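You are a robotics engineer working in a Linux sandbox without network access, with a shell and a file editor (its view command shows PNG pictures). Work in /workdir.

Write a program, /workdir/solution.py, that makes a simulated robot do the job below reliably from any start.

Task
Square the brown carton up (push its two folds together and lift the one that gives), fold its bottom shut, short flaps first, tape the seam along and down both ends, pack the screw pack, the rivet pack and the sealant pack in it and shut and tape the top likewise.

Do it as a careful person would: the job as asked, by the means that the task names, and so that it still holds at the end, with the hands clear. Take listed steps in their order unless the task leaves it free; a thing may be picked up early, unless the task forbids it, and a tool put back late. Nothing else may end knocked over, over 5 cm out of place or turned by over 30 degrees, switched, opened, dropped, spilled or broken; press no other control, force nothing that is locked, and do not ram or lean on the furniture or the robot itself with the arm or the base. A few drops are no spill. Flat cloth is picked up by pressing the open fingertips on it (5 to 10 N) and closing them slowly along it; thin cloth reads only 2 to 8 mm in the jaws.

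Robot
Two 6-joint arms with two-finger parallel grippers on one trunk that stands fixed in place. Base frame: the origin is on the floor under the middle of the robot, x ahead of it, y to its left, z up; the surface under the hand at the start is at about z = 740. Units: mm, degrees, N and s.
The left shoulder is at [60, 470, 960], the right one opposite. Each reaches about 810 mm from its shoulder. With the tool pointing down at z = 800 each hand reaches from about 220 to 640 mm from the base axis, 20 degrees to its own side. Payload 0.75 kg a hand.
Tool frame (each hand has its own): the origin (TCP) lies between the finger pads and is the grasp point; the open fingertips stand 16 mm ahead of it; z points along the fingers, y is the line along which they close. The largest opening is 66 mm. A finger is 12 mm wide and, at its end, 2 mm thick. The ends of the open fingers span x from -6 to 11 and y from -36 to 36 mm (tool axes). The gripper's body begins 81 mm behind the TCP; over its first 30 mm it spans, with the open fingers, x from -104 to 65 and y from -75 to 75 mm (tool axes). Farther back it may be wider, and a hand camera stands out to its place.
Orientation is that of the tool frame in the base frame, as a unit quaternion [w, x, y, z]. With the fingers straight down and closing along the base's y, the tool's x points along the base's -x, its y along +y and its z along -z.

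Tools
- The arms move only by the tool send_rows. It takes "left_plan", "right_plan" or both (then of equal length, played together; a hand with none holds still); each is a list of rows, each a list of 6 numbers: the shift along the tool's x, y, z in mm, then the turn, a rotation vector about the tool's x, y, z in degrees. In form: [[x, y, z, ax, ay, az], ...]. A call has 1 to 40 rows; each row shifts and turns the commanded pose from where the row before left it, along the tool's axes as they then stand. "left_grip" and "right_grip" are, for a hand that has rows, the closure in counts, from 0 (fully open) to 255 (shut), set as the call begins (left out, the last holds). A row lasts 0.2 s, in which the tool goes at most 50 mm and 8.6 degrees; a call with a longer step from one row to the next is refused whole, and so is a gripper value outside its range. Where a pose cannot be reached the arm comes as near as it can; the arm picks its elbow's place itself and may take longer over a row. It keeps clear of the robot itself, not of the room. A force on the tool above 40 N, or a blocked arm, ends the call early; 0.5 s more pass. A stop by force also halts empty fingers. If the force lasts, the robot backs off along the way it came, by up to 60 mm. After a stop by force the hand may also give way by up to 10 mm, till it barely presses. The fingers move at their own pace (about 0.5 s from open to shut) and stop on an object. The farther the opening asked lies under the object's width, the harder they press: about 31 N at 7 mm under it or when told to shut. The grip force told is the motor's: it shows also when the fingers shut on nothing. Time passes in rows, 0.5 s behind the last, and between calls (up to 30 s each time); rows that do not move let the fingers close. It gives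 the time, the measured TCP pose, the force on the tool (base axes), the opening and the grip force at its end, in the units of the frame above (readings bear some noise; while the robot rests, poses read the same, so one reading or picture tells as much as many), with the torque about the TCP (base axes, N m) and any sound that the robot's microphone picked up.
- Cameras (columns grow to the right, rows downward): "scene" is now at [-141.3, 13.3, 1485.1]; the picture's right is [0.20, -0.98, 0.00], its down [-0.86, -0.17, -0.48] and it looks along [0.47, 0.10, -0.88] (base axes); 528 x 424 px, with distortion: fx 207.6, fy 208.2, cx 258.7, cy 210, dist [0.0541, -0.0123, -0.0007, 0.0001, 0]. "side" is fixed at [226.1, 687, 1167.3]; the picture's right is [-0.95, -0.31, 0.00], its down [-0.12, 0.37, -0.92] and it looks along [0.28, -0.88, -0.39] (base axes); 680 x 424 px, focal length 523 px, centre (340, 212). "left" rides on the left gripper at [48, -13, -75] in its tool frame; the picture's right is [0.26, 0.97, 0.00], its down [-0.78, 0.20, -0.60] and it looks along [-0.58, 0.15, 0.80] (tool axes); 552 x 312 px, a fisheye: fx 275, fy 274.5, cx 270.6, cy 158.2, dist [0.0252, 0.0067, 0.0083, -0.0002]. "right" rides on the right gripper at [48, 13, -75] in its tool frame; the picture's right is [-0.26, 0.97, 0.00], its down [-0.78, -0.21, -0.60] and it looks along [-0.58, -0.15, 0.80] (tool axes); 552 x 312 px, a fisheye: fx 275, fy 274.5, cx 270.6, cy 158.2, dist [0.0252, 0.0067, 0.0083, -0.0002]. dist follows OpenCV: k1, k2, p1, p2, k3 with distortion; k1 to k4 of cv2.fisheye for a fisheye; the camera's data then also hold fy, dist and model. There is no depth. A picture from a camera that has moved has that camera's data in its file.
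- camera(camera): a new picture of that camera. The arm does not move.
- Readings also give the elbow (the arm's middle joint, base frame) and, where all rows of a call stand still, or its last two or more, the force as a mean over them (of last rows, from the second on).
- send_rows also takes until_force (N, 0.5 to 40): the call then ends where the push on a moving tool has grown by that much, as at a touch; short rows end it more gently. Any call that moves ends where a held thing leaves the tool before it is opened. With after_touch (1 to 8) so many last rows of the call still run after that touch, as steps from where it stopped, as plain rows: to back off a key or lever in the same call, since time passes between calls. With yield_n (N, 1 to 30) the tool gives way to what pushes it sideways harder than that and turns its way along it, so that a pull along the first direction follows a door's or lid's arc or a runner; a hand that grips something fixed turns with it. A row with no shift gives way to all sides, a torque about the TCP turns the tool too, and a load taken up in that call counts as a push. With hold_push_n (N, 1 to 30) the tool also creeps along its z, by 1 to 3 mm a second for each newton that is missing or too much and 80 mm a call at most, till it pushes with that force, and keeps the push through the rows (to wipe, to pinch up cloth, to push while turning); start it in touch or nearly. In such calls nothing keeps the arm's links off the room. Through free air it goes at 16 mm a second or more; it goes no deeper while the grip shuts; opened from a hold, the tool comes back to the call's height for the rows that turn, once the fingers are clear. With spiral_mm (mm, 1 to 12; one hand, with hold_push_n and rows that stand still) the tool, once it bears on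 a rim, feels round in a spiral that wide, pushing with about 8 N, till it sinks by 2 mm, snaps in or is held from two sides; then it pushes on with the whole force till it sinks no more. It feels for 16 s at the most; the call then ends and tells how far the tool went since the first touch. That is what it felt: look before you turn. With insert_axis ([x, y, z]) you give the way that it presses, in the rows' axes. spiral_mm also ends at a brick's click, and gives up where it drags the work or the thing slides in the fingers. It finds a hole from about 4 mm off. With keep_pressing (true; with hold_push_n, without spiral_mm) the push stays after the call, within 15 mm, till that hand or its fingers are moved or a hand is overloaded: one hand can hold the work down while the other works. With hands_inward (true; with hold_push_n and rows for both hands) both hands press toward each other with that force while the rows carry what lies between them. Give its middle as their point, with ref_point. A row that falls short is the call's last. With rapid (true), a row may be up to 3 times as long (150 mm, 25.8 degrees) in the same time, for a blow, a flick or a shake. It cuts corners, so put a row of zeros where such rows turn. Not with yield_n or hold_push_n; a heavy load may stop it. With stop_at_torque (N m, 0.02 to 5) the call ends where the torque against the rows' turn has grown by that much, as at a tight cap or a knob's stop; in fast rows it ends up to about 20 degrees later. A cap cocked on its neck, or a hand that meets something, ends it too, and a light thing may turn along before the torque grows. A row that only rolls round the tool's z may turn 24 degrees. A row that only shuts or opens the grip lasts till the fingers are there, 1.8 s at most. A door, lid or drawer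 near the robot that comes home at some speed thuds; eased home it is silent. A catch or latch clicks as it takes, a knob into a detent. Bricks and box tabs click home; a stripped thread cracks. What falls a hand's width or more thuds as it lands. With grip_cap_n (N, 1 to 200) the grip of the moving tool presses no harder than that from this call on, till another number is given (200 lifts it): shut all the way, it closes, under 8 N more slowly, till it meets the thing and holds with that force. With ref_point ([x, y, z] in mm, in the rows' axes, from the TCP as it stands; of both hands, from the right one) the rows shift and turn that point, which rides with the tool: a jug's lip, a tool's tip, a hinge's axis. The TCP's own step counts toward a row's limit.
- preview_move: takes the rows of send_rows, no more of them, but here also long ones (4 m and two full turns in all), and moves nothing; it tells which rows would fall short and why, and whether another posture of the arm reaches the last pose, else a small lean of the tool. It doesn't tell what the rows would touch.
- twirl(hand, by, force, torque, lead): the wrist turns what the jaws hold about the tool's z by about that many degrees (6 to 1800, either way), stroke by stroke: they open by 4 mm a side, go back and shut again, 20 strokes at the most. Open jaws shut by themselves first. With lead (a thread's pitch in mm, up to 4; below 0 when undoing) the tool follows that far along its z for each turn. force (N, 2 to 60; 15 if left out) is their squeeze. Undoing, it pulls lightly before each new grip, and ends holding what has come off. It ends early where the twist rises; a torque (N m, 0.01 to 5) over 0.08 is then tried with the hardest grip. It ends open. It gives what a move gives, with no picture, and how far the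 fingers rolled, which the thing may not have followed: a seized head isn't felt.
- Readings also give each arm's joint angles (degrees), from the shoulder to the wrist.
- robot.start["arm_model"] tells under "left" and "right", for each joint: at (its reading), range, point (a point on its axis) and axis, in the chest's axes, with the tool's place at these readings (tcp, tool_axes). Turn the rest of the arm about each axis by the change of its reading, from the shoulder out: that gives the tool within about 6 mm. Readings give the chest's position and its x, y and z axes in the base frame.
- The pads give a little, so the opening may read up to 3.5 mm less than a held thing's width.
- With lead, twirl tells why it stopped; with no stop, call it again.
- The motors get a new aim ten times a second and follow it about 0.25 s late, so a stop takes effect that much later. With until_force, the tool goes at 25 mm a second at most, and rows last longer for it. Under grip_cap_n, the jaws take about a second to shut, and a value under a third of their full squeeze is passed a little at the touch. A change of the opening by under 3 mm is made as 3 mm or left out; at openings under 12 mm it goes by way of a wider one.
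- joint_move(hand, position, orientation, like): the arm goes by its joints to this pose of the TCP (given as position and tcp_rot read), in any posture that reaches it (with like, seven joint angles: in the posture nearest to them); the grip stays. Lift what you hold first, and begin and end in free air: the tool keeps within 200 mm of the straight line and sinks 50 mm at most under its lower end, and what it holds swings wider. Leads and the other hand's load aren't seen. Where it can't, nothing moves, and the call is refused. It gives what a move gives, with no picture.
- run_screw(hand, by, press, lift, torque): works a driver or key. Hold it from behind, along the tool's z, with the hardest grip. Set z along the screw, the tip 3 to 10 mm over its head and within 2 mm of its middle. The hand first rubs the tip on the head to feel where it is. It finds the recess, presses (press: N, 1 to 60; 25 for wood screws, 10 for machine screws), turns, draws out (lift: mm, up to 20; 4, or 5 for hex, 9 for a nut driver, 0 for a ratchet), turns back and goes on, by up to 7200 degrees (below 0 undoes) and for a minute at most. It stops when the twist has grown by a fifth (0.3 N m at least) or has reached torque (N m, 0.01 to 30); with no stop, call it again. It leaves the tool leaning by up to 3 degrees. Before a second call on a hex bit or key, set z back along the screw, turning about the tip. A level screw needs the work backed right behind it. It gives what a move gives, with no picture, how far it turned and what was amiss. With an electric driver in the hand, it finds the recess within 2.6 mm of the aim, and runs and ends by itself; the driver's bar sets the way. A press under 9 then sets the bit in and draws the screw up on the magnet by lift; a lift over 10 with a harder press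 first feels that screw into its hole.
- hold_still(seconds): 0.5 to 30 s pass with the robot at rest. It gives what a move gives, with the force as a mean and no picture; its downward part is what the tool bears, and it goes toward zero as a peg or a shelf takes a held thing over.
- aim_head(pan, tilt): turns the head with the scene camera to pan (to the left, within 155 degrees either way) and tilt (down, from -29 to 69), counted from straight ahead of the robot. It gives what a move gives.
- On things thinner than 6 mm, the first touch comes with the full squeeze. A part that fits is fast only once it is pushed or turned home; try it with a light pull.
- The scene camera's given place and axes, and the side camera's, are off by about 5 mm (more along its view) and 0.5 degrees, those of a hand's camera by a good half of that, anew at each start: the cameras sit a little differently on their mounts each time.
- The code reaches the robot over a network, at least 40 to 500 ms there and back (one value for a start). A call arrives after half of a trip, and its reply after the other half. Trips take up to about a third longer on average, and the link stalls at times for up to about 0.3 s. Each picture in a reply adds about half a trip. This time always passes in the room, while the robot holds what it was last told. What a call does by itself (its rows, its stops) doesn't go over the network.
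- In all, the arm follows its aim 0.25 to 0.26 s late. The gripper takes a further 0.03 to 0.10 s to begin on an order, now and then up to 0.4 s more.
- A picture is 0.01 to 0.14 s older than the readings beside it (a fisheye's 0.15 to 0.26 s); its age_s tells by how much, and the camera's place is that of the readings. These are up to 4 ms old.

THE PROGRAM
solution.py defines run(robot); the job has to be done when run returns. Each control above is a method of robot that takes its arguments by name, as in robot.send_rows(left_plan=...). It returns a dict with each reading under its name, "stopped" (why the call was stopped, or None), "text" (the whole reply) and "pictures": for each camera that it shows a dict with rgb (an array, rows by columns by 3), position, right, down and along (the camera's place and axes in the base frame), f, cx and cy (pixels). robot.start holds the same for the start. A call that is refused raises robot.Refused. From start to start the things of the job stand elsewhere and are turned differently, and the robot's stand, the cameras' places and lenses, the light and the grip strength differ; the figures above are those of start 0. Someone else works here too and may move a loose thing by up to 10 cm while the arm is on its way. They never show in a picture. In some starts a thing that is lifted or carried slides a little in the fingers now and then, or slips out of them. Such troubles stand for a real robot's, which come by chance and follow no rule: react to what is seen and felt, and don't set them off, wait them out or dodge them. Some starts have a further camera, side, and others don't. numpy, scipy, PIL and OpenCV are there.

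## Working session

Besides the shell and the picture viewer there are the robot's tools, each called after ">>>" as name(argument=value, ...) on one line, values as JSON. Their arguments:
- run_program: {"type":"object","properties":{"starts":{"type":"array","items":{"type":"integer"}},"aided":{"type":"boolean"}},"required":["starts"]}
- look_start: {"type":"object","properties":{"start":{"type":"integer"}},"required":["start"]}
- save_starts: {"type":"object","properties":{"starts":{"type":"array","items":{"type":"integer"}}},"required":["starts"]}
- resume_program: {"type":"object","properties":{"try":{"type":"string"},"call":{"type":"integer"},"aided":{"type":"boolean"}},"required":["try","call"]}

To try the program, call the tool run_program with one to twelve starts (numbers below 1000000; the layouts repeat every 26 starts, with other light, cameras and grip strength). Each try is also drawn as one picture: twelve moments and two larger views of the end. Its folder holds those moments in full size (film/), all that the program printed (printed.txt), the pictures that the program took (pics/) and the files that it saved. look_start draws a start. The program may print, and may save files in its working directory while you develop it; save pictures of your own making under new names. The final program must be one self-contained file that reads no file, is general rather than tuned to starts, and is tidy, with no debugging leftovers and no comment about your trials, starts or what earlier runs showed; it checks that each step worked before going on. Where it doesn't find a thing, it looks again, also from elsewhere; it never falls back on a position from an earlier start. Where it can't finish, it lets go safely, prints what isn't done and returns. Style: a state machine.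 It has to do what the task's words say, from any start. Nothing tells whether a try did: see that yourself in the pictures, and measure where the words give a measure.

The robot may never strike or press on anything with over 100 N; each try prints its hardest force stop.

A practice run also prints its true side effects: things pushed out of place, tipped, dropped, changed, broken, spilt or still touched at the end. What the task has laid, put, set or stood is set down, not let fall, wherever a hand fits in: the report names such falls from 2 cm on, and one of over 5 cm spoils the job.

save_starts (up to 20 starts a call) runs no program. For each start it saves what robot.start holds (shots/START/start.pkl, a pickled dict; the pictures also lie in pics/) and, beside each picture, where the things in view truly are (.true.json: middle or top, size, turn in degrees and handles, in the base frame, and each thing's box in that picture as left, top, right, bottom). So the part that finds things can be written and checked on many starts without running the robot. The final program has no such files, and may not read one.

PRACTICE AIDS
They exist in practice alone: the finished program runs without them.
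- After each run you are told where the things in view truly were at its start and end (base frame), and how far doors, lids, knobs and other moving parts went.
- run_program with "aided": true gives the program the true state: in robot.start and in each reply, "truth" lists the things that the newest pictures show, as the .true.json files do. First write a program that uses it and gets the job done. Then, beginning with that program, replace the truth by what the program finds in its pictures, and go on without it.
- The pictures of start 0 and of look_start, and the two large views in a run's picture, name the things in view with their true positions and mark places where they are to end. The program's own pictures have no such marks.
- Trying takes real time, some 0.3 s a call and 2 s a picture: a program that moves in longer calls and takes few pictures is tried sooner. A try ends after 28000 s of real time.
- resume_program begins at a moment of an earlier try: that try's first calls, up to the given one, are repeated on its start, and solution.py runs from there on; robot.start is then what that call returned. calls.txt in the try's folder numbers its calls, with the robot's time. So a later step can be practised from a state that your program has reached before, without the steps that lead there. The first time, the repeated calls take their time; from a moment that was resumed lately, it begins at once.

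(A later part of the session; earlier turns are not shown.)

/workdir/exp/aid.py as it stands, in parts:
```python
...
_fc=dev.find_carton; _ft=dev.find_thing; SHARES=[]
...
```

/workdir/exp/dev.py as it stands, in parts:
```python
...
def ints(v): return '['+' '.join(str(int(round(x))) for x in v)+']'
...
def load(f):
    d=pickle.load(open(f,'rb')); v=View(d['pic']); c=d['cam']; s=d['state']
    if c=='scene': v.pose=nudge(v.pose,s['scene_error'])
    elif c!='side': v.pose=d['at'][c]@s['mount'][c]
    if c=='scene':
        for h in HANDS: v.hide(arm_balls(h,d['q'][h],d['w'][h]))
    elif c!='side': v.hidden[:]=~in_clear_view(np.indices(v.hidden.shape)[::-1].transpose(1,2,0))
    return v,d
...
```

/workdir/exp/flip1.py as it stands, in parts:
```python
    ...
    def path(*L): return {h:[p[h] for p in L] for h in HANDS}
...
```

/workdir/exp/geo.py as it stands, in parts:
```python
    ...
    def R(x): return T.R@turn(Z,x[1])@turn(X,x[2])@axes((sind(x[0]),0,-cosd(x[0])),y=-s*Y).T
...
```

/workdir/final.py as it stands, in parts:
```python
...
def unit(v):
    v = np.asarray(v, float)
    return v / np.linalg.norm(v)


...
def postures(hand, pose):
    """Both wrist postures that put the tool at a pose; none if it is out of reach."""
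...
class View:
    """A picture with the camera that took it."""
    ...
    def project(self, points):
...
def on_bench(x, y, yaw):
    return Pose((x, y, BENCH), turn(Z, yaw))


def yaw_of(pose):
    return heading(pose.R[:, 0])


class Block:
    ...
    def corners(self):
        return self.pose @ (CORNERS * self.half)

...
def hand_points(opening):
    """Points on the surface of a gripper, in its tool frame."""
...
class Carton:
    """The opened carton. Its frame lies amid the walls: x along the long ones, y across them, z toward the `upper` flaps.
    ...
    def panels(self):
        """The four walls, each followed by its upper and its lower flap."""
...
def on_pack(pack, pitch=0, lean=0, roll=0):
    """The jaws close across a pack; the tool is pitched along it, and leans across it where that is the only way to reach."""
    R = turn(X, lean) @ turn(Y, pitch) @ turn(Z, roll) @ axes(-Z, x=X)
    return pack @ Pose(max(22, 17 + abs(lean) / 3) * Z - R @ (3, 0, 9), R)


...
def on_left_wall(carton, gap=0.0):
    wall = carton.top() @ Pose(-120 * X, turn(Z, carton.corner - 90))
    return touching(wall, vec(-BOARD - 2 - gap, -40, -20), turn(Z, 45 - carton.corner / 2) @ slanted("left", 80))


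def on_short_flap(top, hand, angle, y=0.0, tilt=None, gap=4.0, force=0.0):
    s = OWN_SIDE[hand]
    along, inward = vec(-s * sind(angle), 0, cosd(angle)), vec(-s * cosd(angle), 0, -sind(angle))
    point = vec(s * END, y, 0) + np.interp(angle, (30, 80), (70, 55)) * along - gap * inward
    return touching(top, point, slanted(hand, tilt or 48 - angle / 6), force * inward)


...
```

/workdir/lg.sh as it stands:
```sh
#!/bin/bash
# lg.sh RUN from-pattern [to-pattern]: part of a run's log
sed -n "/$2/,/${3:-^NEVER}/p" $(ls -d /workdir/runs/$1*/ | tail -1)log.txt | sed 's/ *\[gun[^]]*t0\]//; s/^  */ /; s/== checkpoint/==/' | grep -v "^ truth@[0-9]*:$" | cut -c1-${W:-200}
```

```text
truly, parts that move: brown carton left bottom flap turns from 90 (shut) to 0 (open) degrees: 0 at the start, 0 to 96.6 on the way, 90 at the end; brown carton left wall turns from 90 (shut) to 0 (open) degrees: 2 at the start, 2 to 90.2 on the way, 88.6 at the end; brown carton back bottom flap turns from 90 (shut) to 0 (open) degrees: 0 at the start, -8.2 to 90.3 on the way, 90.3 at the end; brown carton front bottom flap turns from 90 (shut) to 0 (open) degrees: 0 at the start, -1.2 to 90.3 on the way, 90.3 at the end; brown carton back wall turns from 90 (shut) to 0 (open) degrees: 178 at the start, 89.8 to 178 on the way, 91.4 at the end; brown carton left top flap turns from 90 (shut) to 0 (open) degrees: 0 at the start, -0.2 to 0 on the way, -0.2 at the end; brown carton back top flap turns from 90 (shut) to 0 (open) degrees: 0 at the start, -1.5 to 1.2 on the way, -0 at the end; brown carton front top flap turns from 90 (shut) to 0 (open) degrees: 0 at the start, -0.4 to 2.1 on the way, 0.6 at the end

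start 43: the program ran to its end; ended at 463 s after 221 calls; force stops 0; side effects: parcel back bottom is still touched; parcel front bottom is still touched; parcel screws is still touched; parcel rivets is still touched; parcel sealant is still touched; picture: runs/094_start43/film.png
truly, at the start (base frame, mm): screw pack middle [351.0, -55.0, 760.0], turned 163.0 degrees; brown carton inside top [453.0, -244.0, 828.0], turned -110.0 degrees; rivet pack middle [416.0, 86.0, 758.0], turned -93.0 degrees; sealant pack middle [526.0, -26.0, 757.0], turned 164.0 degrees; brown carton back wall middle [436.0, -419.0, 752.0], turned to 178.0 degrees (shut 90.0, open 0.0); brown carton back bottom flap middle [348.0, -387.0, 752.0], turned to 0.0 degrees (shut 90.0, open 0.0); brown carton back top flap middle [524.0, -451.0, 752.0], turned to 0.0 degrees (shut 90.0, open 0.0); brown carton right bottom flap middle [340.0, -421.0, 745.0], turned to -0.0 degrees (shut 90.0, open 0.0); brown carton front bottom flap middle [406.0, -227.0, 742.0], turned to 0.0 degrees (shut 90.0, open 0.0); brown carton front top flap middle [583.0, -292.0, 742.0], turned to 0.0 degrees (shut 90.0, open 0.0); brown carton left wall middle [507.0, -226.0, 749.0], turned to 2.0 degrees (shut 90.0, open 0.0); brown carton left bottom flap middle [422.0, -195.0, 749.0], turned to 0.0 degrees (shut 90.0, open 0.0); brown carton left top flap middle [591.0, -257.0, 749.0], turned to 0.0 degrees (shut 90.0, open 0.0); red tape gun middle [465.0, -690.0, 769.0], turned 4.0 degrees
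truly, at the end (base frame, mm): brown carton middle [314.0, -195.0, 876.0], turned -74.0 degrees; screw pack middle [83.0, -86.0, 853.0], turned 89.0 degrees; brown carton inside top [398.0, -171.0, 921.0], turned -74.0 degrees; rivet pack middle [77.0, 1.0, 851.0], turned -91.0 degrees; sealant pack middle [78.0, 93.0, 850.0], turned 89.0 degrees; brown carton left bottom flap middle [376.0, -99.0, 923.0], turned to 90.0 degrees (shut 90.0, open 0.0); brown carton left wall middle [366.0, -57.0, 876.0], turned to 87.7 degrees (shut 90.0, open 0.0); brown carton front bottom flap middle [356.0, -183.0, 927.0], turned to 90.3 degrees (shut 90.0, open 0.0); brown carton back bottom flap middle [442.0, -166.0, 927.0], turned to 90.3 degrees (shut 90.0, open 0.0); brown carton back wall middle [483.0, -154.0, 876.0], turned to 92.3 degrees (shut 90.0, open 0.0); brown carton left top flap middle [366.0, -57.0, 787.0], turned to -0.1 degrees (shut 90.0, open 0.0); brown carton right bottom flap middle [422.0, -250.0, 923.0], turned to 90.0 degrees (shut 90.0, open 0.0); brown carton front top flap middle [315.0, -195.0, 783.0], turned to 0.3 degrees (shut 90.0, open 0.0); brown carton right wall middle [432.0, -292.0, 876.0], turned to 87.7 degrees (shut 90.0, open 0.0); brown carton right top flap middle [432.0, -292.0, 787.0], turned to 0.3 degrees (shut 90.0, open 0.0); carton leaflet middle [783.0, -120.0, 873.0], turned -82.0 degrees
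truly, parts that move: brown carton back wall turns from 90 (shut) to 0 (open) degrees: 178 at the start, 89.2 to 178 on the way, 92.3 at the end; brown carton back bottom flap turns from 90 (shut) to 0 (open) degrees: 0 at the start, -7.8 to 90.3 on the way, 90.3 at the end; brown carton back top flap turns from 90 (shut) to 0 (open) degrees: 0 at the start, -2.3 to 1 on the way, -0.5 at the end; brown carton right bottom flap turns from 90 (shut) to 0 (open) degrees: -0 at the start, -0.4 to 109.2 on the way, 90 at the end; brown carton front bottom flap turns from 90 (shut) to 0 (open) degrees: 0 at the start, -1.3 to 90.3 on the way, 90.3 at the end; brown carton front top flap turns from 90 (shut) to 0 (open) degrees: 0 at the start, -1.9 to 3.7 on the way, 0.3 at the end; brown carton left wall turns from 90 (shut) to 0 (open) degrees: 2 at the start, 2 to 90.8 on the way, 87.7 at the end; brown carton left bottom flap turns from 90 (shut) to 0 (open) degrees: 0 at the start, 0 to 94.8 on the way, 90 at the end

start 44: the program ran to its end; ended at 407 s after 213 calls; force stops 0; side effects: parcel back bottom is still touched; parcel front bottom is still touched; parcel screws is still touched; parcel rivets is still touched; parcel sealant is still touched; picture: runs/094_start44/film.png
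truly, at the start (base frame, mm): brown carton middle [449.0, -107.0, 742.0], turned -71.0 degrees; screw pack middle [339.0, 102.0, 760.0], turned 69.0 degrees; brown carton inside top [407.0, -122.0, 828.0], turned -71.0 degrees; rivet pack middle [458.0, 218.0, 758.0], turned -76.0 degrees; sealant pack middle [596.0, 115.0, 757.0], turned -71.0 degrees; brown carton left bottom flap middle [353.0, -104.0, 749.0], turned to 0.0 degrees (shut 90.0, open 0.0); brown carton front bottom flap middle [361.0, -138.0, 742.0], turned to 0.0 degrees (shut 90.0, open 0.0); brown carton left wall middle [438.0, -74.0, 749.0], turned to 2.0 degrees (shut 90.0, open 0.0); brown carton left top flap middle [523.0, -44.0, 749.0], turned to 0.0 degrees (shut 90.0, open 0.0); brown carton front top flap middle [538.0, -76.0, 742.0], turned to 0.0 degrees (shut 90.0, open 0.0); brown carton back bottom flap middle [417.0, -299.0, 752.0], turned to 0.0 degrees (shut 90.0, open 0.0); brown carton back wall middle [506.0, -267.0, 752.0], turned to 178.0 degrees (shut 90.0, open 0.0); brown carton right bottom flap middle [433.0, -330.0, 745.0], turned to -0.0 degrees (shut 90.0, open 0.0); brown carton right wall middle [518.0, -301.0, 745.0], turned to 2.0 degrees (shut 90.0, open 0.0)
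truly, at the end (base frame, mm): brown carton middle [319.0, -198.0, 876.0], turned -72.0 degrees; screw pack middle [76.0, -94.0, 853.0], turned 90.0 degrees; brown carton inside top [401.0, -171.0, 921.0], turned -72.0 degrees; rivet pack middle [75.0, -5.0, 851.0], turned -89.0 degrees; sealant pack middle [70.0, 88.0, 850.0], turned -89.0 degrees; brown carton left bottom flap middle [377.0, -98.0, 923.0], turned to 90.0 degrees (shut 90.0, open 0.0); brown carton left wall middle [364.0, -57.0, 876.0], turned to 89.0 degrees (shut 90.0, open 0.0); brown carton front bottom flap middle [360.0, -185.0, 927.0], turned to 90.3 degrees (shut 90.0, open 0.0); brown carton back bottom flap middle [444.0, -160.0, 927.0], turned to 90.3 degrees (shut 90.0, open 0.0); brown carton back wall middle [485.0, -147.0, 876.0], turned to 91.0 degrees (shut 90.0, open 0.0); brown carton left top flap middle [364.0, -57.0, 787.0], turned to -0.3 degrees (shut 90.0, open 0.0); brown carton right bottom flap middle [427.0, -247.0, 923.0], turned to 90.0 degrees (shut 90.0, open 0.0); brown carton front top flap middle [319.0, -198.0, 783.0], turned to 0.8 degrees (shut 90.0, open 0.0); brown carton right wall middle [440.0, -289.0, 876.0], turned to 89.0 degrees (shut 90.0, open 0.0); brown carton right top flap middle [439.0, -288.0, 787.0], turned to 0.4 degrees (shut 90.0, open 0.0); red tape gun middle [477.0, -524.0, 769.0], turned -5.0 degrees
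truly, parts that move: brown carton left bottom flap turns from 90 (shut) to 0 (open) degrees: 0 at the start, 0 to 97.9 on the way, 90 at the end; brown carton front bottom flap turns from 90 (shut) to 0 (open) degrees: 0 at the start, -1.2 to 90.3 on the way, 90.3 at the end; brown carton left wall turns from 90 (shut) to 0 (open) degrees: 2 at the start, 2 to 90.2 on the way, 89 at the end; brown carton left top flap turns from 90 (shut) to 0 (open) degrees: 0 at the start, -0.3 to 0 on the way, -0.3 at the end; brown carton front top flap turns from 90 (shut) to 0 (open) degrees: 0 at the start, -1.2 to 2.2 on the way, 0.8 at the end; brown carton back bottom flap turns from 90 (shut) to 0 (open) degrees: 0 at the start, -8.5 to 90.3 on the way, 90.3 at the end; brown carton back wall turns from 90 (shut) to 0 (open) degrees: 178 at the start, 89.8 to 178 on the way, 91 at the end; brown carton right bottom flap turns from 90 (shut) to 0 (open) degrees: -0 at the start, -1.4 to 110.2 on the way, 90 at the end

start 45: the program ran to its end; ended at 414 s after 222 calls; force stops 0; side effects: parcel back bottom is still touched; parcel front bottom is still touched; parcel screws is still touched; parcel rivets is still touched; parcel sealant is still touched; picture: runs/094_start45/film.png
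truly, at the start (base frame, mm): brown carton middle [513.0, -264.0, 742.0], turned -76.0 degrees; screw pack middle [304.0, -59.0, 760.0], turned -160.0 degrees; brown carton inside top [470.0, -275.0, 828.0], turned -76.0 degrees; rivet pack middle [415.0, 69.0, 758.0], turned -105.0 degrees; sealant pack middle [519.0, -39.0, 757.0], turned 173.0 degrees; brown carton front bottom flap middle [422.0, -286.0, 742.0], turned to 0.0 degrees (shut 90.0, open 0.0); brown carton left bottom flap middle [418.0, -251.0, 749.0], turned to 0.0 degrees (shut 90.0, open 0.0); brown carton back bottom flap middle [463.0, -451.0, 752.0], turned to 0.0 degrees (shut 90.0, open 0.0); brown carton right bottom flap middle [475.0, -485.0, 745.0], turned to -0.0 degrees (shut 90.0, open 0.0); brown carton left wall middle [505.0, -230.0, 749.0], turned to 2.0 degrees (shut 90.0, open 0.0); brown carton back wall middle [554.0, -429.0, 752.0], turned to 178.0 degrees (shut 90.0, open 0.0); brown carton right wall middle [563.0, -463.0, 745.0], turned to 2.0 degrees (shut 90.0, open 0.0); brown carton left top flap middle [592.0, -208.0, 749.0], turned to 0.0 degrees (shut 90.0, open 0.0); red tape gun middle [378.0, -654.0, 769.0], turned -9.0 degrees; brown carton front top flap middle [605.0, -242.0, 742.0], turned to 0.0 degrees (shut 90.0, open 0.0); brown carton back top flap middle [645.0, -406.0, 752.0], turned to 0.0 degrees (shut 90.0, open 0.0)
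truly, at the end (base frame, mm): brown carton middle [318.0, -204.0, 876.0], turned -75.0 degrees; screw pack middle [68.0, -89.0, 853.0], turned -91.0 degrees; brown carton inside top [402.0, -181.0, 921.0], turned -75.0 degrees; rivet pack middle [79.0, 3.0, 851.0], turned -91.0 degrees; sealant pack middle [75.0, 92.0, 850.0], turned 89.0 degrees; brown carton left bottom flap middle [381.0, -108.0, 923.0], turned to 90.0 degrees (shut 90.0, open 0.0); brown carton left wall middle [370.0, -66.0, 876.0], turned to 88.7 degrees (shut 90.0, open 0.0); brown carton front bottom flap middle [360.0, -193.0, 927.0], turned to 90.3 degrees (shut 90.0, open 0.0); brown carton back bottom flap middle [445.0, -173.0, 927.0], turned to 90.3 degrees (shut 90.0, open 0.0); brown carton back wall middle [487.0, -162.0, 876.0], turned to 91.3 degrees (shut 90.0, open 0.0); brown carton left top flap middle [370.0, -65.0, 787.0], turned to -0.3 degrees (shut 90.0, open 0.0); brown carton right bottom flap middle [424.0, -259.0, 923.0], turned to 90.0 degrees (shut 90.0, open 0.0); brown carton front top flap middle [318.0, -204.0, 783.0], turned to 0.3 degrees (shut 90.0, open 0.0); brown carton right wall middle [435.0, -301.0, 876.0], turned to 88.7 degrees (shut 90.0, open 0.0); brown carton right top flap middle [435.0, -300.0, 787.0], turned to 0.3 degrees (shut 90.0, open 0.0); carton leaflet middle [798.0, -164.0, 873.0], turned -83.0 degrees
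truly, parts that move: brown carton front bottom flap turns from 90 (shut) to 0 (open) degrees: 0 at the start, -0.3 to 90.3 on the way, 90.3 at the end; brown carton left bottom flap turns from 90 (shut) to 0 (open) degrees: 0 at the start, 0 to 102.3 on the way, 90 at the end; brown carton back bottom flap turns from 90 (shut) to 0 (open) degrees: 0 at the start, -8.5 to 90.3 on the way, 90.3 at the end; brown carton right bottom flap turns from 90 (shut) to 0 (open) degrees: -0 at the start, -0 to 111.2 on the way, 90 at the end; brown carton left wall turns from 90 (shut) to 0 (open) degrees: 2 at the start, 2 to 91.8 on the way, 88.7 at the end; brown carton back wall turns from 90 (shut) to 0 (open) degrees: 178 at the start, 88.1 to 178 on the way, 91.3 at the end; brown carton right wall turns from 90 (shut) to 0 (open) degrees: 2 at the start, 2 to 91.8 on the way, 88.7 at the end; brown carton left top flap turns from 90 (shut) to 0 (open) degrees: 0 at the start, -0.3 to 0 on the way, -0.3 at the end

start 46: the program ran to its end; ended at 433 s after 207 calls; force stops 0; side effects: parcel back bottom is still touched; parcel front bottom is still touched; parcel screws is still touched; parcel rivets is still touched; parcel sealant is still touched; picture: runs/094_start46/film.png
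truly, at the start (base frame, mm): screw pack middle [308.0, 17.0, 760.0], turned 162.0 degrees; brown carton inside top [359.0, -215.0, 828.0], turned -104.0 degrees; rivet pack middle [362.0, 123.0, 758.0], turned -94.0 degrees; sealant pack middle [499.0, 42.0, 757.0], turned 33.0 degrees; brown carton back top flap middle [453.0, -413.0, 752.0], turned to 0.0 degrees (shut 90.0, open 0.0); brown carton back wall middle [362.0, -390.0, 752.0], turned to 178.0 degrees (shut 90.0, open 0.0); brown carton back bottom flap middle [271.0, -368.0, 752.0], turned to 0.0 degrees (shut 90.0, open 0.0); red tape gun middle [394.0, -617.0, 769.0], turned 12.0 degrees; brown carton front top flap middle [494.0, -248.0, 742.0], turned to 0.0 degrees (shut 90.0, open 0.0); brown carton left top flap middle [498.0, -213.0, 749.0], turned to 0.0 degrees (shut 90.0, open 0.0); brown carton left wall middle [411.0, -191.0, 749.0], turned to 2.0 degrees (shut 90.0, open 0.0); brown carton front bottom flap middle [311.0, -203.0, 742.0], turned to 0.0 degrees (shut 90.0, open 0.0); brown carton left bottom flap middle [324.0, -170.0, 749.0], turned to 0.0 degrees (shut 90.0, open 0.0); carton leaflet middle [704.0, -226.0, 873.0], turned -87.0 degrees; orange crew t-shirt middle [733.0, -603.0, 784.0], its own corners (two of the hem, then the upper outer ends) [[827.0, -595.0, 743.0], [723.0, -622.0, 742.0], [814.0, -474.0, 752.0], [802.0, -662.0, 741.0]], the middle of its top edge [623.0, -571.0, 744.0], 12% lying open
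truly, at the end (base frame, mm): brown carton middle [311.0, -197.0, 876.0], turned -74.0 degrees; screw pack middle [71.0, -90.0, 853.0], turned 89.0 degrees; brown carton inside top [394.0, -173.0, 921.0], turned -74.0 degrees; rivet pack middle [75.0, -1.0, 851.0], turned -91.0 degrees; sealant pack middle [77.0, 88.0, 850.0], turned 89.0 degrees; brown carton left bottom flap middle [372.0, -99.0, 923.0], turned to 90.0 degrees (shut 90.0, open 0.0); brown carton left wall middle [361.0, -57.0, 876.0], turned to 88.9 degrees (shut 90.0, open 0.0); brown carton front bottom flap middle [352.0, -185.0, 927.0], turned to 90.3 degrees (shut 90.0, open 0.0); brown carton back bottom flap middle [437.0, -164.0, 927.0], turned to 90.3 degrees (shut 90.0, open 0.0); brown carton back wall middle [478.0, -152.0, 876.0], turned to 91.1 degrees (shut 90.0, open 0.0); brown carton left top flap middle [361.0, -57.0, 787.0], turned to -0.6 degrees (shut 90.0, open 0.0); brown carton right bottom flap middle [417.0, -250.0, 923.0], turned to 90.0 degrees (shut 90.0, open 0.0); brown carton front top flap middle [312.0, -197.0, 783.0], turned to 1.9 degrees (shut 90.0, open 0.0); brown carton back top flap middle [479.0, -151.0, 783.0], turned to -0.6 degrees (shut 90.0, open 0.0); brown carton right wall middle [429.0, -291.0, 876.0], turned to 88.9 degrees (shut 90.0, open 0.0); brown carton right top flap middle [428.0, -291.0, 787.0], turned to 0.5 degrees (shut 90.0, open 0.0)
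truly, parts that move: brown carton back top flap turns from 90 (shut) to 0 (open) degrees: 0 at the start, -2.5 to 1.2 on the way, -0.6 at the end; brown carton back wall turns from 90 (shut) to 0 (open) degrees: 178 at the start, 89.5 to 178 on the way, 91.1 at the end; brown carton back bottom flap turns from 90 (shut) to 0 (open) degrees: 0 at the start, -8.3 to 90.3 on the way, 90.3 at the end; brown carton front top flap turns from 90 (shut) to 0 (open) degrees: 0 at the start, -1.5 to 4.2 on the way, 1.9 at the end; brown carton left top flap turns from 90 (shut) to 0 (open) degrees: 0 at the start, -0.7 to 0 on the way, -0.6 at the end; brown carton left wall turns from 90 (shut) to 0 (open) degrees: 2 at the start, 2 to 90.5 on the way, 88.9 at the end; brown carton front bottom flap turns from 90 (shut) to 0 (open) degrees: 0 at the start, -1.3 to 90.3 on the way, 90.3 at the end; brown carton left bottom flap turns from 90 (shut) to 0 (open) degrees: 0 at the start, 0 to 107.4 on the way, 90 at the end

start 47: the program ran to its end; ended at 431 s after 214 calls; force stops 0; side effects: parcel back bottom is still touched; parcel front bottom is still touched; parcel screws is still touched; parcel rivets is still touched; parcel sealant is still touched; picture: runs/094_start47/film.png
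truly, at the start (base frame, mm): screw pack middle [380.0, 103.0, 760.0], turned -5.0 degrees; brown carton inside top [424.0, -123.0, 828.0], turned -100.0 degrees; rivet pack middle [458.0, 229.0, 758.0], turned -88.0 degrees; sealant pack middle [559.0, 137.0, 757.0], turned 1.0 degrees; brown carton left bottom flap middle [385.0, -81.0, 749.0], turned to 0.0 degrees (shut 90.0, open 0.0); brown carton front bottom flap middle [375.0, -115.0, 742.0], turned to 0.0 degrees (shut 90.0, open 0.0); brown carton back bottom flap middle [346.0, -282.0, 752.0], turned to 0.0 degrees (shut 90.0, open 0.0); brown carton left wall middle [474.0, -97.0, 749.0], turned to 2.0 degrees (shut 90.0, open 0.0); brown carton back wall middle [438.0, -298.0, 752.0], turned to 178.0 degrees (shut 90.0, open 0.0); brown carton left top flap middle [562.0, -112.0, 749.0], turned to 0.0 degrees (shut 90.0, open 0.0); brown carton front top flap middle [560.0, -147.0, 742.0], turned to 0.0 degrees (shut 90.0, open 0.0); brown carton back top flap middle [531.0, -315.0, 752.0], turned to 0.0 degrees (shut 90.0, open 0.0)
truly, at the end (base frame, mm): brown carton middle [322.0, -203.0, 876.0], turned -73.0 degrees; screw pack middle [73.0, -93.0, 853.0], turned -90.0 degrees; brown carton inside top [405.0, -177.0, 921.0], turned -73.0 degrees; rivet pack middle [80.0, -2.0, 851.0], turned -90.0 degrees; sealant pack middle [74.0, 88.0, 850.0], turned 91.0 degrees; brown carton left bottom flap middle [381.0, -103.0, 923.0], turned to 90.0 degrees (shut 90.0, open 0.0); brown carton left wall middle [369.0, -62.0, 876.0], turned to 89.3 degrees (shut 90.0, open 0.0); brown carton back bottom flap middle [447.0, -166.0, 927.0], turned to 90.3 degrees (shut 90.0, open 0.0); brown carton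 front bottom flap middle [363.0, -190.0, 927.0], turned to 90.2 degrees (shut 90.0, open 0.0); brown carton back wall middle [488.0, -153.0, 876.0], turned to 90.7 degrees (shut 90.0, open 0.0); brown carton left top flap middle [369.0, -61.0, 787.0], turned to -0.3 degrees (shut 90.0, open 0.0); brown carton right bottom flap middle [429.0, -253.0, 923.0], turned to 90.0 degrees (shut 90.0, open 0.0); brown carton back top flap middle [488.0, -153.0, 783.0], turned to 0.6 degrees (shut 90.0, open 0.0); brown carton front top flap middle [322.0, -203.0, 783.0], turned to -0.2 degrees (shut 90.0, open 0.0); brown carton right wall middle [442.0, -294.0, 876.0], turned to 89.3 degrees (shut 90.0, open 0.0); brown carton right top flap middle [442.0, -294.0, 787.0], turned to 0.4 degrees (shut 90.0, open 0.0)
truly, parts that move: brown carton left bottom flap turns from 90 (shut) to 0 (open) degrees: 0 at the start, 0 to 97.3 on the way, 90 at the end; brown carton front bottom flap turns from 90 (shut) to 0 (open) degrees: 0 at the start, -0.1 to 90.2 on the way, 90.2 at the end; brown carton back bottom flap turns from 90 (shut) to 0 (open) degrees: 0 at the start, -8.8 to 90.3 on the way, 90.3 at the end; brown carton left wall turns from 90 (shut) to 0 (open) degrees: 2 at the start, 2 to 91.1 on the way, 89.3 at the end; brown carton back wall turns from 90 (shut) to 0 (open) degrees: 178 at the start, 88.9 to 178 on the way, 90.7 at the end; brown carton left top flap turns from 90 (shut) to 0 (open) degrees: 0 at the start, -0.3 to 0 on the way, -0.3 at the end; brown carton front top flap turns from 90 (shut) to 0 (open) degrees: 0 at the start, -3 to 1.5 on the way, -0.2 at the end; brown carton back top flap turns from 90 (shut) to 0 (open) degrees: 0 at the start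, -0.6 to 3.2 on the way, 0.6 at the end

start 48: the program ran to its end; ended at 388 s after 202 calls; force stops 0; side effects: parcel front bottom is still touched; parcel screws is still touched; parcel rivets is still touched; parcel sealant is still touched; picture: runs/094_start48/film.png
truly, at the start (base frame, mm): brown carton middle [337.0, -125.0, 742.0], turned -68.0 degrees; screw pack middle [326.0, 148.0, 760.0], turned -61.0 degrees; brown carton inside top [295.0, -142.0, 828.0], turned -68.0 degrees; rivet pack middle [425.0, 275.0, 758.0], turned -95.0 degrees; sealant pack middle [475.0, 166.0, 757.0], turned -85.0 degrees; brown carton left wall middle [324.0, -93.0, 749.0], turned to 2.0 degrees (shut 90.0, open 0.0); brown carton left bottom flap middle [240.0, -126.0, 749.0], turned to 0.0 degrees (shut 90.0, open 0.0); brown carton front bottom flap middle [249.0, -160.0, 742.0], turned to 0.0 degrees (shut 90.0, open 0.0); brown carton left top flap middle [407.0, -60.0, 749.0], turned to 0.0 degrees (shut 90.0, open 0.0); brown carton front top flap middle [424.0, -91.0, 742.0], turned to 0.0 degrees (shut 90.0, open 0.0); brown carton back wall middle [399.0, -283.0, 752.0], turned to 178.0 degrees (shut 90.0, open 0.0); brown carton back bottom flap middle [312.0, -318.0, 752.0], turned to 0.0 degrees (shut 90.0, open 0.0); brown carton back top flap middle [486.0, -249.0, 752.0], turned to 0.0 degrees (shut 90.0, open 0.0); red tape gun middle [411.0, -460.0, 769.0], turned -9.0 degrees
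truly, at the end (base frame, mm): brown carton middle [292.0, -182.0, 877.0], turned -88.0 degrees; screw pack middle [80.0, -87.0, 853.0], turned -91.0 degrees; brown carton inside top [378.0, -179.0, 921.0], turned -88.0 degrees; rivet pack middle [88.0, 2.0, 851.0], turned -91.0 degrees; sealant pack middle [86.0, 91.0, 850.0], turned -91.0 degrees; brown carton left bottom flap middle [374.0, -104.0, 923.0], turned to 90.0 degrees (shut 90.0, open 0.0); brown carton left wall middle [375.0, -61.0, 876.0], turned to 87.7 degrees (shut 90.0, open 0.0); brown carton front bottom flap middle [335.0, -181.0, 927.0], turned to 90.3 degrees (shut 90.0, open 0.0); brown carton back bottom flap middle [448.0, -184.0, 967.0], turned to 23.7 degrees (shut 90.0, open 0.0); brown carton back wall middle [465.0, -183.0, 877.0], turned to 92.3 degrees (shut 90.0, open 0.0); brown carton left top flap middle [375.0, -61.0, 786.0], turned to -0.2 degrees (shut 90.0, open 0.0); brown carton right bottom flap middle [383.0, -261.0, 923.0], turned to 90.0 degrees (shut 90.0, open 0.0); brown carton front top flap middle [291.0, -182.0, 783.0], turned to -1.6 degrees (shut 90.0, open 0.0); brown carton back top flap middle [465.0, -183.0, 783.0], turned to 1.2 degrees (shut 90.0, open 0.0); brown carton right wall middle [383.0, -304.0, 877.0], turned to 87.7 degrees (shut 90.0, open 0.0); brown carton right top flap middle [382.0, -304.0, 787.0], turned to 0.3 degrees (shut 90.0, open 0.0)
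truly, parts that move: brown carton left wall turns from 90 (shut) to 0 (open) degrees: 2 at the start, 2 to 91.1 on the way, 87.7 at the end; brown carton left bottom flap turns from 90 (shut) to 0 (open) degrees: 0 at the start, 0 to 98.5 on the way, 90 at the end; brown carton front bottom flap turns from 90 (shut) to 0 (open) degrees: 0 at the start, -0.3 to 90.3 on the way, 90.3 at the end; brown carton left top flap turns from 90 (shut) to 0 (open) degrees: 0 at the start, -0.3 to 0 on the way, -0.2 at the end; brown carton front top flap turns from 90 (shut) to 0 (open) degrees: 0 at the start, -1.6 to 15.4 on the way, -1.6 at the end; brown carton back wall turns from 90 (shut) to 0 (open) degrees: 178 at the start, 88.9 to 178 on the way, 92.3 at the end; brown carton back bottom flap turns from 90 (shut) to 0 (open) degrees: 0 at the start, -8.3 to 49.6 on the way, 23.7 at the end; brown carton back top flap turns from 90 (shut) to 0 (open) degrees: 0 at the start, -12.9 to 1.4 on the way, 1.2 at the end
```

```bash
cd /workdir; grep "^!!" runs/094*/log.txt | cut -c10-150; W=170 ./lg.sh 094_start221 "survey" "after recover" | grep -v "^#" | head -20; echo; W=150 ./lg.sh 094_start48 "after fold_right" "after keep_shut"
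```

```text
start220/log.txt:!! dev.Trouble: the screw pack is no longer where it was
start221/log.txt:!! dev.Trouble: the left hand cannot get to [308. -77. 841.]
start221/log.txt:!! dev.Trouble: the left hand cannot get to [309. -77. 841.]
start221/log.txt:!! dev.Trouble: the left hand cannot get to [309. -77. 841.]
start221/log.txt:!! gave up
start44/log.txt:!! dev.Trouble: an arm was stopped on its way
start45/log.txt:!! dev.Trouble: an arm was stopped on its way
start48/log.txt:!! dev.Trouble: the rivet pack is no longer where it was
-- survey
 truth@6: [carton 387 -268 742 y-107 t0]
[0.5 0.3 0.7 0.7 0.5 0.6 0.3 0.4 0.3 0.3 0.4 0.5] {'left': array([-0.7, -0.8,  0.9,  0.5, -1.2,  1. ]), 'right': array([-0.5, -0.4,  0.2, -0. , -2.6, -3.9])} [ 397.1 -271
== 50 after survey
-- clear_bench
 scr [314 -45 740 80] err [11 -4 0]  riv [351 79 740 12] err [12 -5 0]  sea [445 -55 740 7] err [12 -5 0] fit 1.0 0.0 0.0 0.0 1.0 0.0 0.3 0.0 0.54 1.0 0.0 0.0 0.0 0.0 0.0
 140, in clear_bench 103, in take 169, in go 138, in move
!! dev.Trouble: the left hand cannot get to [308. -77. 841.]
== 55 after clear_bench
-- recover
== 59 after recover

== 181 after fold_right
-- fold_long
 truth@182: [carton 320 -194 876 y-69 t90] lbf=45 lw=87 rbf=51 rw=87
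 carton [403 -164] y-69 c89 moved [-1 1 0] fit 0.92 err [-1 5 0 2]
#183 t350 L[274 -65 980] e[2 0 3] a0 F[-2 5 1] w47 R[538 -267 970] e[2 1 -2] a0 F[8 1 0] w47
#184 t353 L[294 -115 940] e[3 -2 4] a1 F[1 -1 6] w47 R[519 -220 933] e[2 -1 1] a0 F[0 0 4] w47
#186 t358 L[304 -110 945] e[5 2 4] a1 F[-2 3 5] w16 R[512 -218 939] e[0 2 2] a1 F[4 2 8] w16 stopped in row 14 (left hand): the held thing left the to
#187 t360 L[312 -109 944] e[9 1 7] a3 F[0 -2 8] w4 R[508 -220 937] e[-1 1 3] a2 F[0 3 16] w5
 truth@188: Kbf=41 [carton 327 -196 877 y-73 t90] fbf=42 lbf=88 lw=91 rbf=96 rw=91
#189 t361 R[512 -222 946] e[1 -2 4] a0 F[-7 -2 -2] w3
#190 t362 R[512 -222 947] e[1 -1 5] a0 F[-3 1 0] w16
#191 t364 R[506 -291 986] e[1 1 -1] a1 F[1 1 -3] w16
#192 t366 R[524 -213 1002] e[1 4 -2] a1 F[9 3 0] w0
#193 t370 L[281 -117 943] e[-15 -5 1] a1 F[-3 -2 7] w4 R[473 -237 951] e[6 1 7] a2 F[9 4 16] w0
#194 t372 L[282 -115 944] e[-18 -4 -2] a2 F[-7 5 0] w5
#195 t373 L[287 -116 949] e[-13 -5 3] a2 F[-4 4 2] w16
#196 t375 L[308 -38 989] e[2 1 -2] a0 F[3 -5 -1] w16
#197 t377 L[319 -102 1011] e[2 3 4] a0 F[-4 9 -2] w66
#198 t381 L[354 -93 949] e[-18 -10 1] a2 F[-3 -4 19] w66
== 199 after fold_long
-- keep_shut
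#200 t386 R[374 -469 1177] e[0 1 2] a0 F[4 2 3] w0
 truth@201: Kbf=24 [carton 292 -182 877 y-88 t90] fbf=90 lbf=90 lw=88 rbf=90 rw=88
 carton [378 -181] y-90 c90 moved [7 -29 -21] fit 0.68 err [-1 3 -2 2]
 height 10.058447421036362
== 202 after keep_shut
```

```bash
cd /workdir && for r in runs/090* runs/094*; do awk -v r=$(basename $r) '/^-- fold_long/{p=1;o=r} p&&/truth@/&&/K[bt]f=[0-8]/{match($0,/K[bt]f=[0-8][0-9]/); k=substr($0,RSTART,RLENGTH); match($0,/ f[bt]f=[0-8][0-9]/); o=o" "k substr($0,RSTART,RLENGTH)} p&&/carton \[/{match($0,/moved.*err/); m=substr($0,RSTART,RLENGTH-4)} p&&/after keep_shut/{print o,m; p=0}' $r/log.txt; done; grep -B3 "stopped on its way" runs/094_start4[45]/log.txt | cut -c22-260; grep -h "truth@" runs/094*/log.txt | grep -o " lw=[0-9]* " | sort | uniq -c | sort -k2 | tail -0; for r in runs/094*; do awk '/^-- overfold/{p=1} p&&/truth@/{match($0,/[lr]w=[0-9]*/); printf "%s ", substr($0,RSTART+3,RLENGTH-3)} /after fold_right/{p=0}' $r/log.txt; echo -n "| "; done
```

```text
090_start26 Kbf=43 fbf=45 moved [9 4 -3] fit 0.91
090_start27 Kbf=43 fbf=44 moved [5 0 -5] fit 0.98
090_start28 Kbf=43 fbf=44 moved [9 1 -4] fit 0.93
090_start28 Ktf=44 ftf=43 moved [4 -2 -2] fit 0.95
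090_start32 Kbf=43 fbf=42 moved [6 -3 -6] fit 0.96
090_start32 Ktf=44 ftf=43 moved [2 -1 -2] fit 0.93
090_start36 Kbf=43 fbf=44 moved [12 -2 -4] fit 0.89
090_start36 Ktf=43 ftf=43 moved [2 0 -3] fit 0.94
090_start37 Kbf=44 fbf=44 moved [7 -1 -4] fit 1.0
094_start220 Kbf=43 fbf=45 moved [1 -3 -3] fit 0.96
094_start223 Kbf=43 fbf=45 moved [3 -3 -5] fit 0.98
094_start30 Kbf=43 fbf=45 moved [8 -1 -4] fit 0.98
094_start40 Kbf=43 fbf=45 moved [6 -2 -4] fit 0.98
094_start42 Kbf=43 fbf=44 moved [4 -3 -4] fit 0.92
094_start43 Kbf=42 fbf=40 moved [7 -3 -7] fit 0.94
094_start44 Kbf=43 fbf=43 moved [8 -1 -4] fit 0.99
094_start45 Kbf=41 fbf=44 moved [14 0 -5] fit 0.95
094_start46 Kbf=43 fbf=44 moved [3 -2 -5] fit 0.82
094_start47 Kbf=44 fbf=45 moved [6 -1 -3] fit 0.92
094_start48 Kbf=41 fbf=42 Kbf=24 moved [7 -29 -21] fit 0.68
txt-#77 t128 L[464 219 769] e[-2 2 -3] a1 F[-2 1 4] w47 g15
txt-#78 t131 L[467 220 898] e[0 0 0] a0 F[0 -1 1] w16 g0 stopped in row 7 (left hand): the held thing left the tool
txt-   140, in clear_bench 113, in take 175, in go 18, in check
txt:!! dev.Trouble: an arm was stopped on its way

txt-#97 t154 R[530 -40 919] e[2 3 -2] a0 F[0 0 -4] w39 g16
txt-#98 t157 R[361 54 910] e[0 0 0] a0 F[-1 0 1] w12 g0 heard: thud stopped in row 8 (right hand): the held thing left the tool
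txt-   141, in clear_bench 118, in put 175, in go 18, in check
txt:!! dev.Trouble: an arm was stopped on its way
81 81 89 87 87 89 86 | | 83 82 89 88 87 91 87 | 85 77 90 87 87 88 88 | 82 75 88 87 87 88 88 | 84 80 90 89 89 88 87 | 85 85 89 87 87 88 87 | 89 88 89 89 88 89 88 | 88 78 90 87 87 88 87 | 84 81 89 89 89 88 87 | 82 81 89 87 87 90 88 | 86 85 90 87 87 91 90 | 
```

```bash
cd /workdir && sed -n 1,45p exp/dev.py | cut -c1-200 | grep -n "def \|class " ; cat runs/093_start223/pics/170_scene.json | head -c 600; echo; sed -n '138,200p' runs/093_start223/calls.txt | awk '{printf "%s %s %s %s %s %s| ", $1,$2,substr($4,1,4),$5,$6,$7}'; ls runs/093_start223/film runs/093_start221/film | tr '\n' ' '
```

```text
6:def log(*a):
8:def short(n): return ''.join('K' if w=='back' else w[0] for w in n.split())
9:class Proxy:
11:    def __init__(s,robot): s.r=robot; s.start=robot.start; s.Refused=robot.Refused; s.n=0; s.job=None; s.seen={}; s.quiet=False; s.ex=[]; s.clock=0
12:    def __getattr__(s,name):
13:        def call(**kw):
25:def ints(v): return '['+' '.join(str(int(round(x))) for x in v)+']'
27:def _logged(a,*p,**k):
36:def state(j): return {k:v for k,v in j.__dict__.items() if k not in('robot','arms')},{k:v for k,v in j.arms.__dict__.items() if k in('zero','command','angles','goal','give','drift','unsettled','fricti
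37:def begin(robot,resume=None):
44:def mark(j,name=''):
{"position": [-132.8, -26.9, 1499.3], "right": [-0.3422, -0.9396, 0.0], "down": [-0.7207, 0.2624, -0.6417], "along": [0.6029, -0.2196, -0.767], "f": 197.3, "cx": 258.7, "cy": 210.0, "fy": 197.9, "dist": [0.0541, -0.0123, -0.0007, 0.0001, 0], "model": "radial", "age_s": 0.046}
138 302.4 send   | 139 304.9 send   | 140 309.9 send   | 141 312.7 send   | 142 312.9 came   | 143 316.4 send   | 144 318.0 send   | 145 319.2 send   | 146 320.9 send   | 147 324.9 send   | 148 327.4 send   | 149 331.3 send   | 150 331.6 came   | 151 336.9 send   | 152 339.2 send   | 153 340.8 send   | 154 344.3 send   | 155 345.5 send   | 156 347.4 send   | 157 351.2 send   | 158 352.8 send   | 159 354.4 send   | 160 357.8 send   | 161 363.2 send   | 162 364.7 send   | 163 366.4 send   | 164 366.6 came   | 165 371.8 send   | 166 374.1 send   | 167 375.6 send   | 168 381.4 send   | 169 383.4 send   | 170 383.7 came   | 171 387.4 send   | 172 390.0 send   | 173 395.1 send   | 174 398.0 send   | 175 398.3 came   | 176 401.7 send   | 177 403.4 send   | 178 404.6 send   | 179 406.3 send   | 180 410.3 send   | 181 412.6 send   | 182 416.7 send   | 183 416.9 came   | 184 422.2 send   | 185 424.5 send   | 186 426.4 send   | 187 429.9 send   | 188 431.0 send   | 189 432.8 send   | 190 436.5 send   | 191 438.1 send   | 192 439.6 send   | 193 443.2 send   | 194 448.1 send   | 195 449.7 send   | 196 451.2 send   | 197 451.5 came   | 198 453.5 send   | 199 453.7 came   | 200 455.8 send   | runs/093_start221/film: 00_0s.png 01_33s.png 02_77s.png 03_106s.png 04_146s.png 05_197s.png 06_228s.png 07_298s.png 08_363s.png 09_373s.png 10_380s.png 11_387s.png  runs/093_start223/film: 00_0s.png 01_27s.png 02_68s.png 03_98s.png 04_136s.png 05_186s.png 06_270s.png 07_332s.png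 08_417s.png 09_454s.png 10_461s.png 11_467s.png 
```

```bash
cd /workdir && cat > /tmp/t.py <<'EOF'
import sys,json; sys.path.insert(0,'/workdir/exp')
from aid import *
import aid
T=[]
for r,n,kw,cs in ((223,165,dict(corner=80),(-8,0,8)),(223,170,dict(upper=(45,0,0,0)),(-5,0,5)),(223,205,dict(upper=(45,0,0,0)),(-5,0,5)),(221,166,dict(corner=44),(-16,-8,0,8,16)),(221,174,dict(corner=80),(-8,0,8)),(221,179,dict(upper=(45,0,0,0)),(-5,0,5))):
    f=f'/workdir/runs/093_start{r}/pics/{n}_scene'; d=json.load(open(f+'.json')); d['rgb']=cv2.imread(f+'.png')[...,::-1]; v=View(d)
    c,s=aid._fc(v,Carton(WORK_PLACE,**kw),40,(-4,0,4),cs); print(r,n,ints(c.place.p),ints([yaw_of(c.place),c.corner]),round(s,2))
    K=2.6; im=cv2.resize(v.rgb,None,fx=K,fy=K,interpolation=cv2.INTER_CUBIC)
    for p in c.panels(): cv2.polylines(im,[cv2.convexHull((K*(v.project(p.corners())+.5)).astype(np.int32))],1,(0,255,0),1)
    P=on_short_flap(c.top(),'left',0,0,gap=30) if 'upper' in kw else on_left_wall(Carton(WORK_PLACE,corner=80),90)+60*Z
    for q in v.project(P@hand_points(40 if 'upper' in kw else 0)): cv2.circle(im,tuple((K*(q+.5)).astype(int).tolist()),1,(255,0,0),-1)
    T.append(im[int(120*K):int(275*K),int(125*K):int(310*K)])
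cv2.imwrite('/workdir/v/a.png',np.vstack([np.hstack(T[:3]),np.hstack(T[3:])])[...,::-1])
EOF
python /tmp/t.py
```

```text
223 165 [411 -164 740] [-70 91] 0.88
223 170 [412 -167 740] [-70 93] 0.88
223 205 [413 -163 740] [-70 89] 0.85
221 166 [455 -143 740] [-73 29] 0.85
221 174 [398 -169 740] [-70 82] 0.8
221 179 [439 -230 740] [-69 129] 0.84
```

View /workdir/v/a.png

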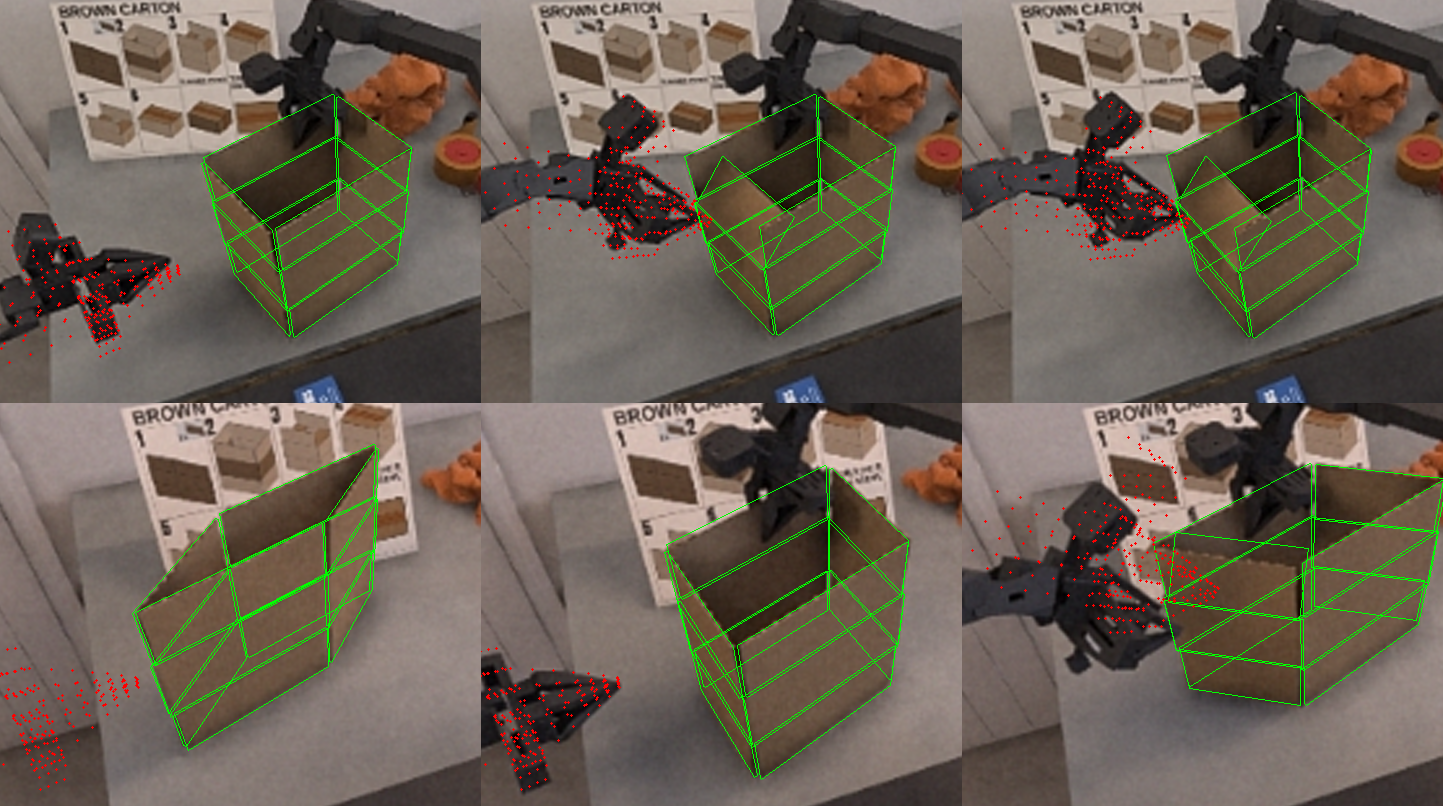

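```bash
cd /workdir && for r in runs/094* runs/090*; do grep -A4 "^-- fold_right" $r/log.txt | grep "^#" | sed -n 2p | grep -o "e\[.*" | awk '{printf "%s %s %s %s; ", $1,$2,$3,$NF}'; done; echo; sed -n 27,45p exp/dev.py | cut -c1-260; cat > /tmp/t.py <<'EOF'
import sys,json; sys.path.insert(0,'/workdir/exp')
from aid import *
pack=on_bench(314,-45,80)
for pitch in (-18,-9,0,9,18):
  for roll in (0,180):
    P=on_pack(pack,pitch,0,roll)
    print(pitch,roll,[ints(postures('left',p)[0]) if postures('left',p) else None for p in (P+150*Z,P+70*Z+35*unit(P.R[:,0]*(1,1,0)),P)])
EOF
python /tmp/t.py
```

```text
e[0 -3 5] w2; e[1 -1 3] w2; e[0 -1 3] w2; e[0 0 3] w2; e[-2 -4 3] w2; e[2 -1 4] w3; e[0 -1 3] w2; e[1 -2 1] w2; e[1 -3 3] w2; e[-1 0 1] w2; e[1 -2 4] w2; e[-1 -1 1] w2; e[0 -3 3] w3; e[2 -2 5] w2; e[-1 -7 26] w0; e[-1 -4 4] w2; e[-1 -1 3] w2; e[0 -1 3] w2; 
def _logged(a,*p,**k):
    P=a.robot; P.ex=[]; ok=_move(a,*p,**k); o=f"#{P.n} t{P.clock:.0f}"
    for h in HANDS:
        if h in k or h in (k.get('grip') or {}):
            T,G=a.at(h),a.aim(h); o+=f" {h[0].upper()}{ints(T.p)} e{ints(T.p-G.p)} a{np.linalg.norm(rotvec(G.R.T@T.R)):.0f} F{ints(a.force[h])} w{a.width[h]:.0f}"+(f" g{P.last.get(h+'_grasp_force',0):.0f}" if a.opening[h]==0 and a.width[h]>10 else '')
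            if ok: open('joints2.txt','a').write(json.dumps([h,P.n,a.goal[h].tolist(),a.joints(h).tolist(),a.give[h].tolist(),a.drift[h].tolist(),a.force[h].tolist()])+'\n')
    if any(P.ex) or not P.quiet: log(o,*P.ex)
    return ok
Arms.move=_logged
def state(j): return {k:v for k,v in j.__dict__.items() if k not in('robot','arms')},{k:v for k,v in j.arms.__dict__.items() if k in('zero','command','angles','goal','give','drift','unsettled','friction')}
def begin(robot,resume=None):
    P=Proxy(robot); j=Job(P); P.job=j
    if resume:
        P.n,(a,b)=pickle.load(open(glob.glob(f'/workdir/runs/{resume[0]}*/ck_{resume[1]}.pkl')[0],'rb')); j.__dict__.update(a); j.arms.__dict__.update(b)
        if 'goal' not in b:
            for h in HANDS: j.arms.goal[h]=min(postures(h,b['command'][h]),key=lambda q:np.abs(q-b.get('angles',j.arms.angles)[h]).sum())+b['zero'][h]
    return j
def mark(j,name=''):
    j.arms.read(j.robot.hold_still(seconds=0.5)); pickle.dump((j.robot.n,state(j)),open(f'ck_{j.robot.n}.pkl','wb')); log('== checkpoint',j.robot.n,name)
-18 0 [None, '[66 68 19 -11 108 -36]', None]
-18 180 [None, None, None]
-9 0 [None, '[64 54 45 -5 88 -36]', '[66 73 22 -5 93 -34]']
-9 180 [None, None, '[65 69 29 -5 89 146]']
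0 0 ['[64 54 29 0 97 -36]', '[62 47 59 0 74 -38]', '[64 60 47 0 73 -36]']
0 180 ['[64 52 34 0 94 144]', '[66 70 14 0 96 146]', '[64 59 50 0 72 144]']
9 0 ['[62 44 49 6 80 -39]', '[60 41 70 7 62 -43]', '[62 53 61 6 59 -41]']
9 180 ['[62 42 52 6 79 141]', '[64 54 46 6 73 142]', '[62 52 63 7 58 138]']
18 0 ['[60 37 62 13 67 -44]', '[57 37 79 16 52 -51]', '[60 49 71 16 47 -50]']
18 180 ['[59 37 64 13 66 136]', '[62 48 60 13 59 136]', '[59 48 73 16 46 129]']
```

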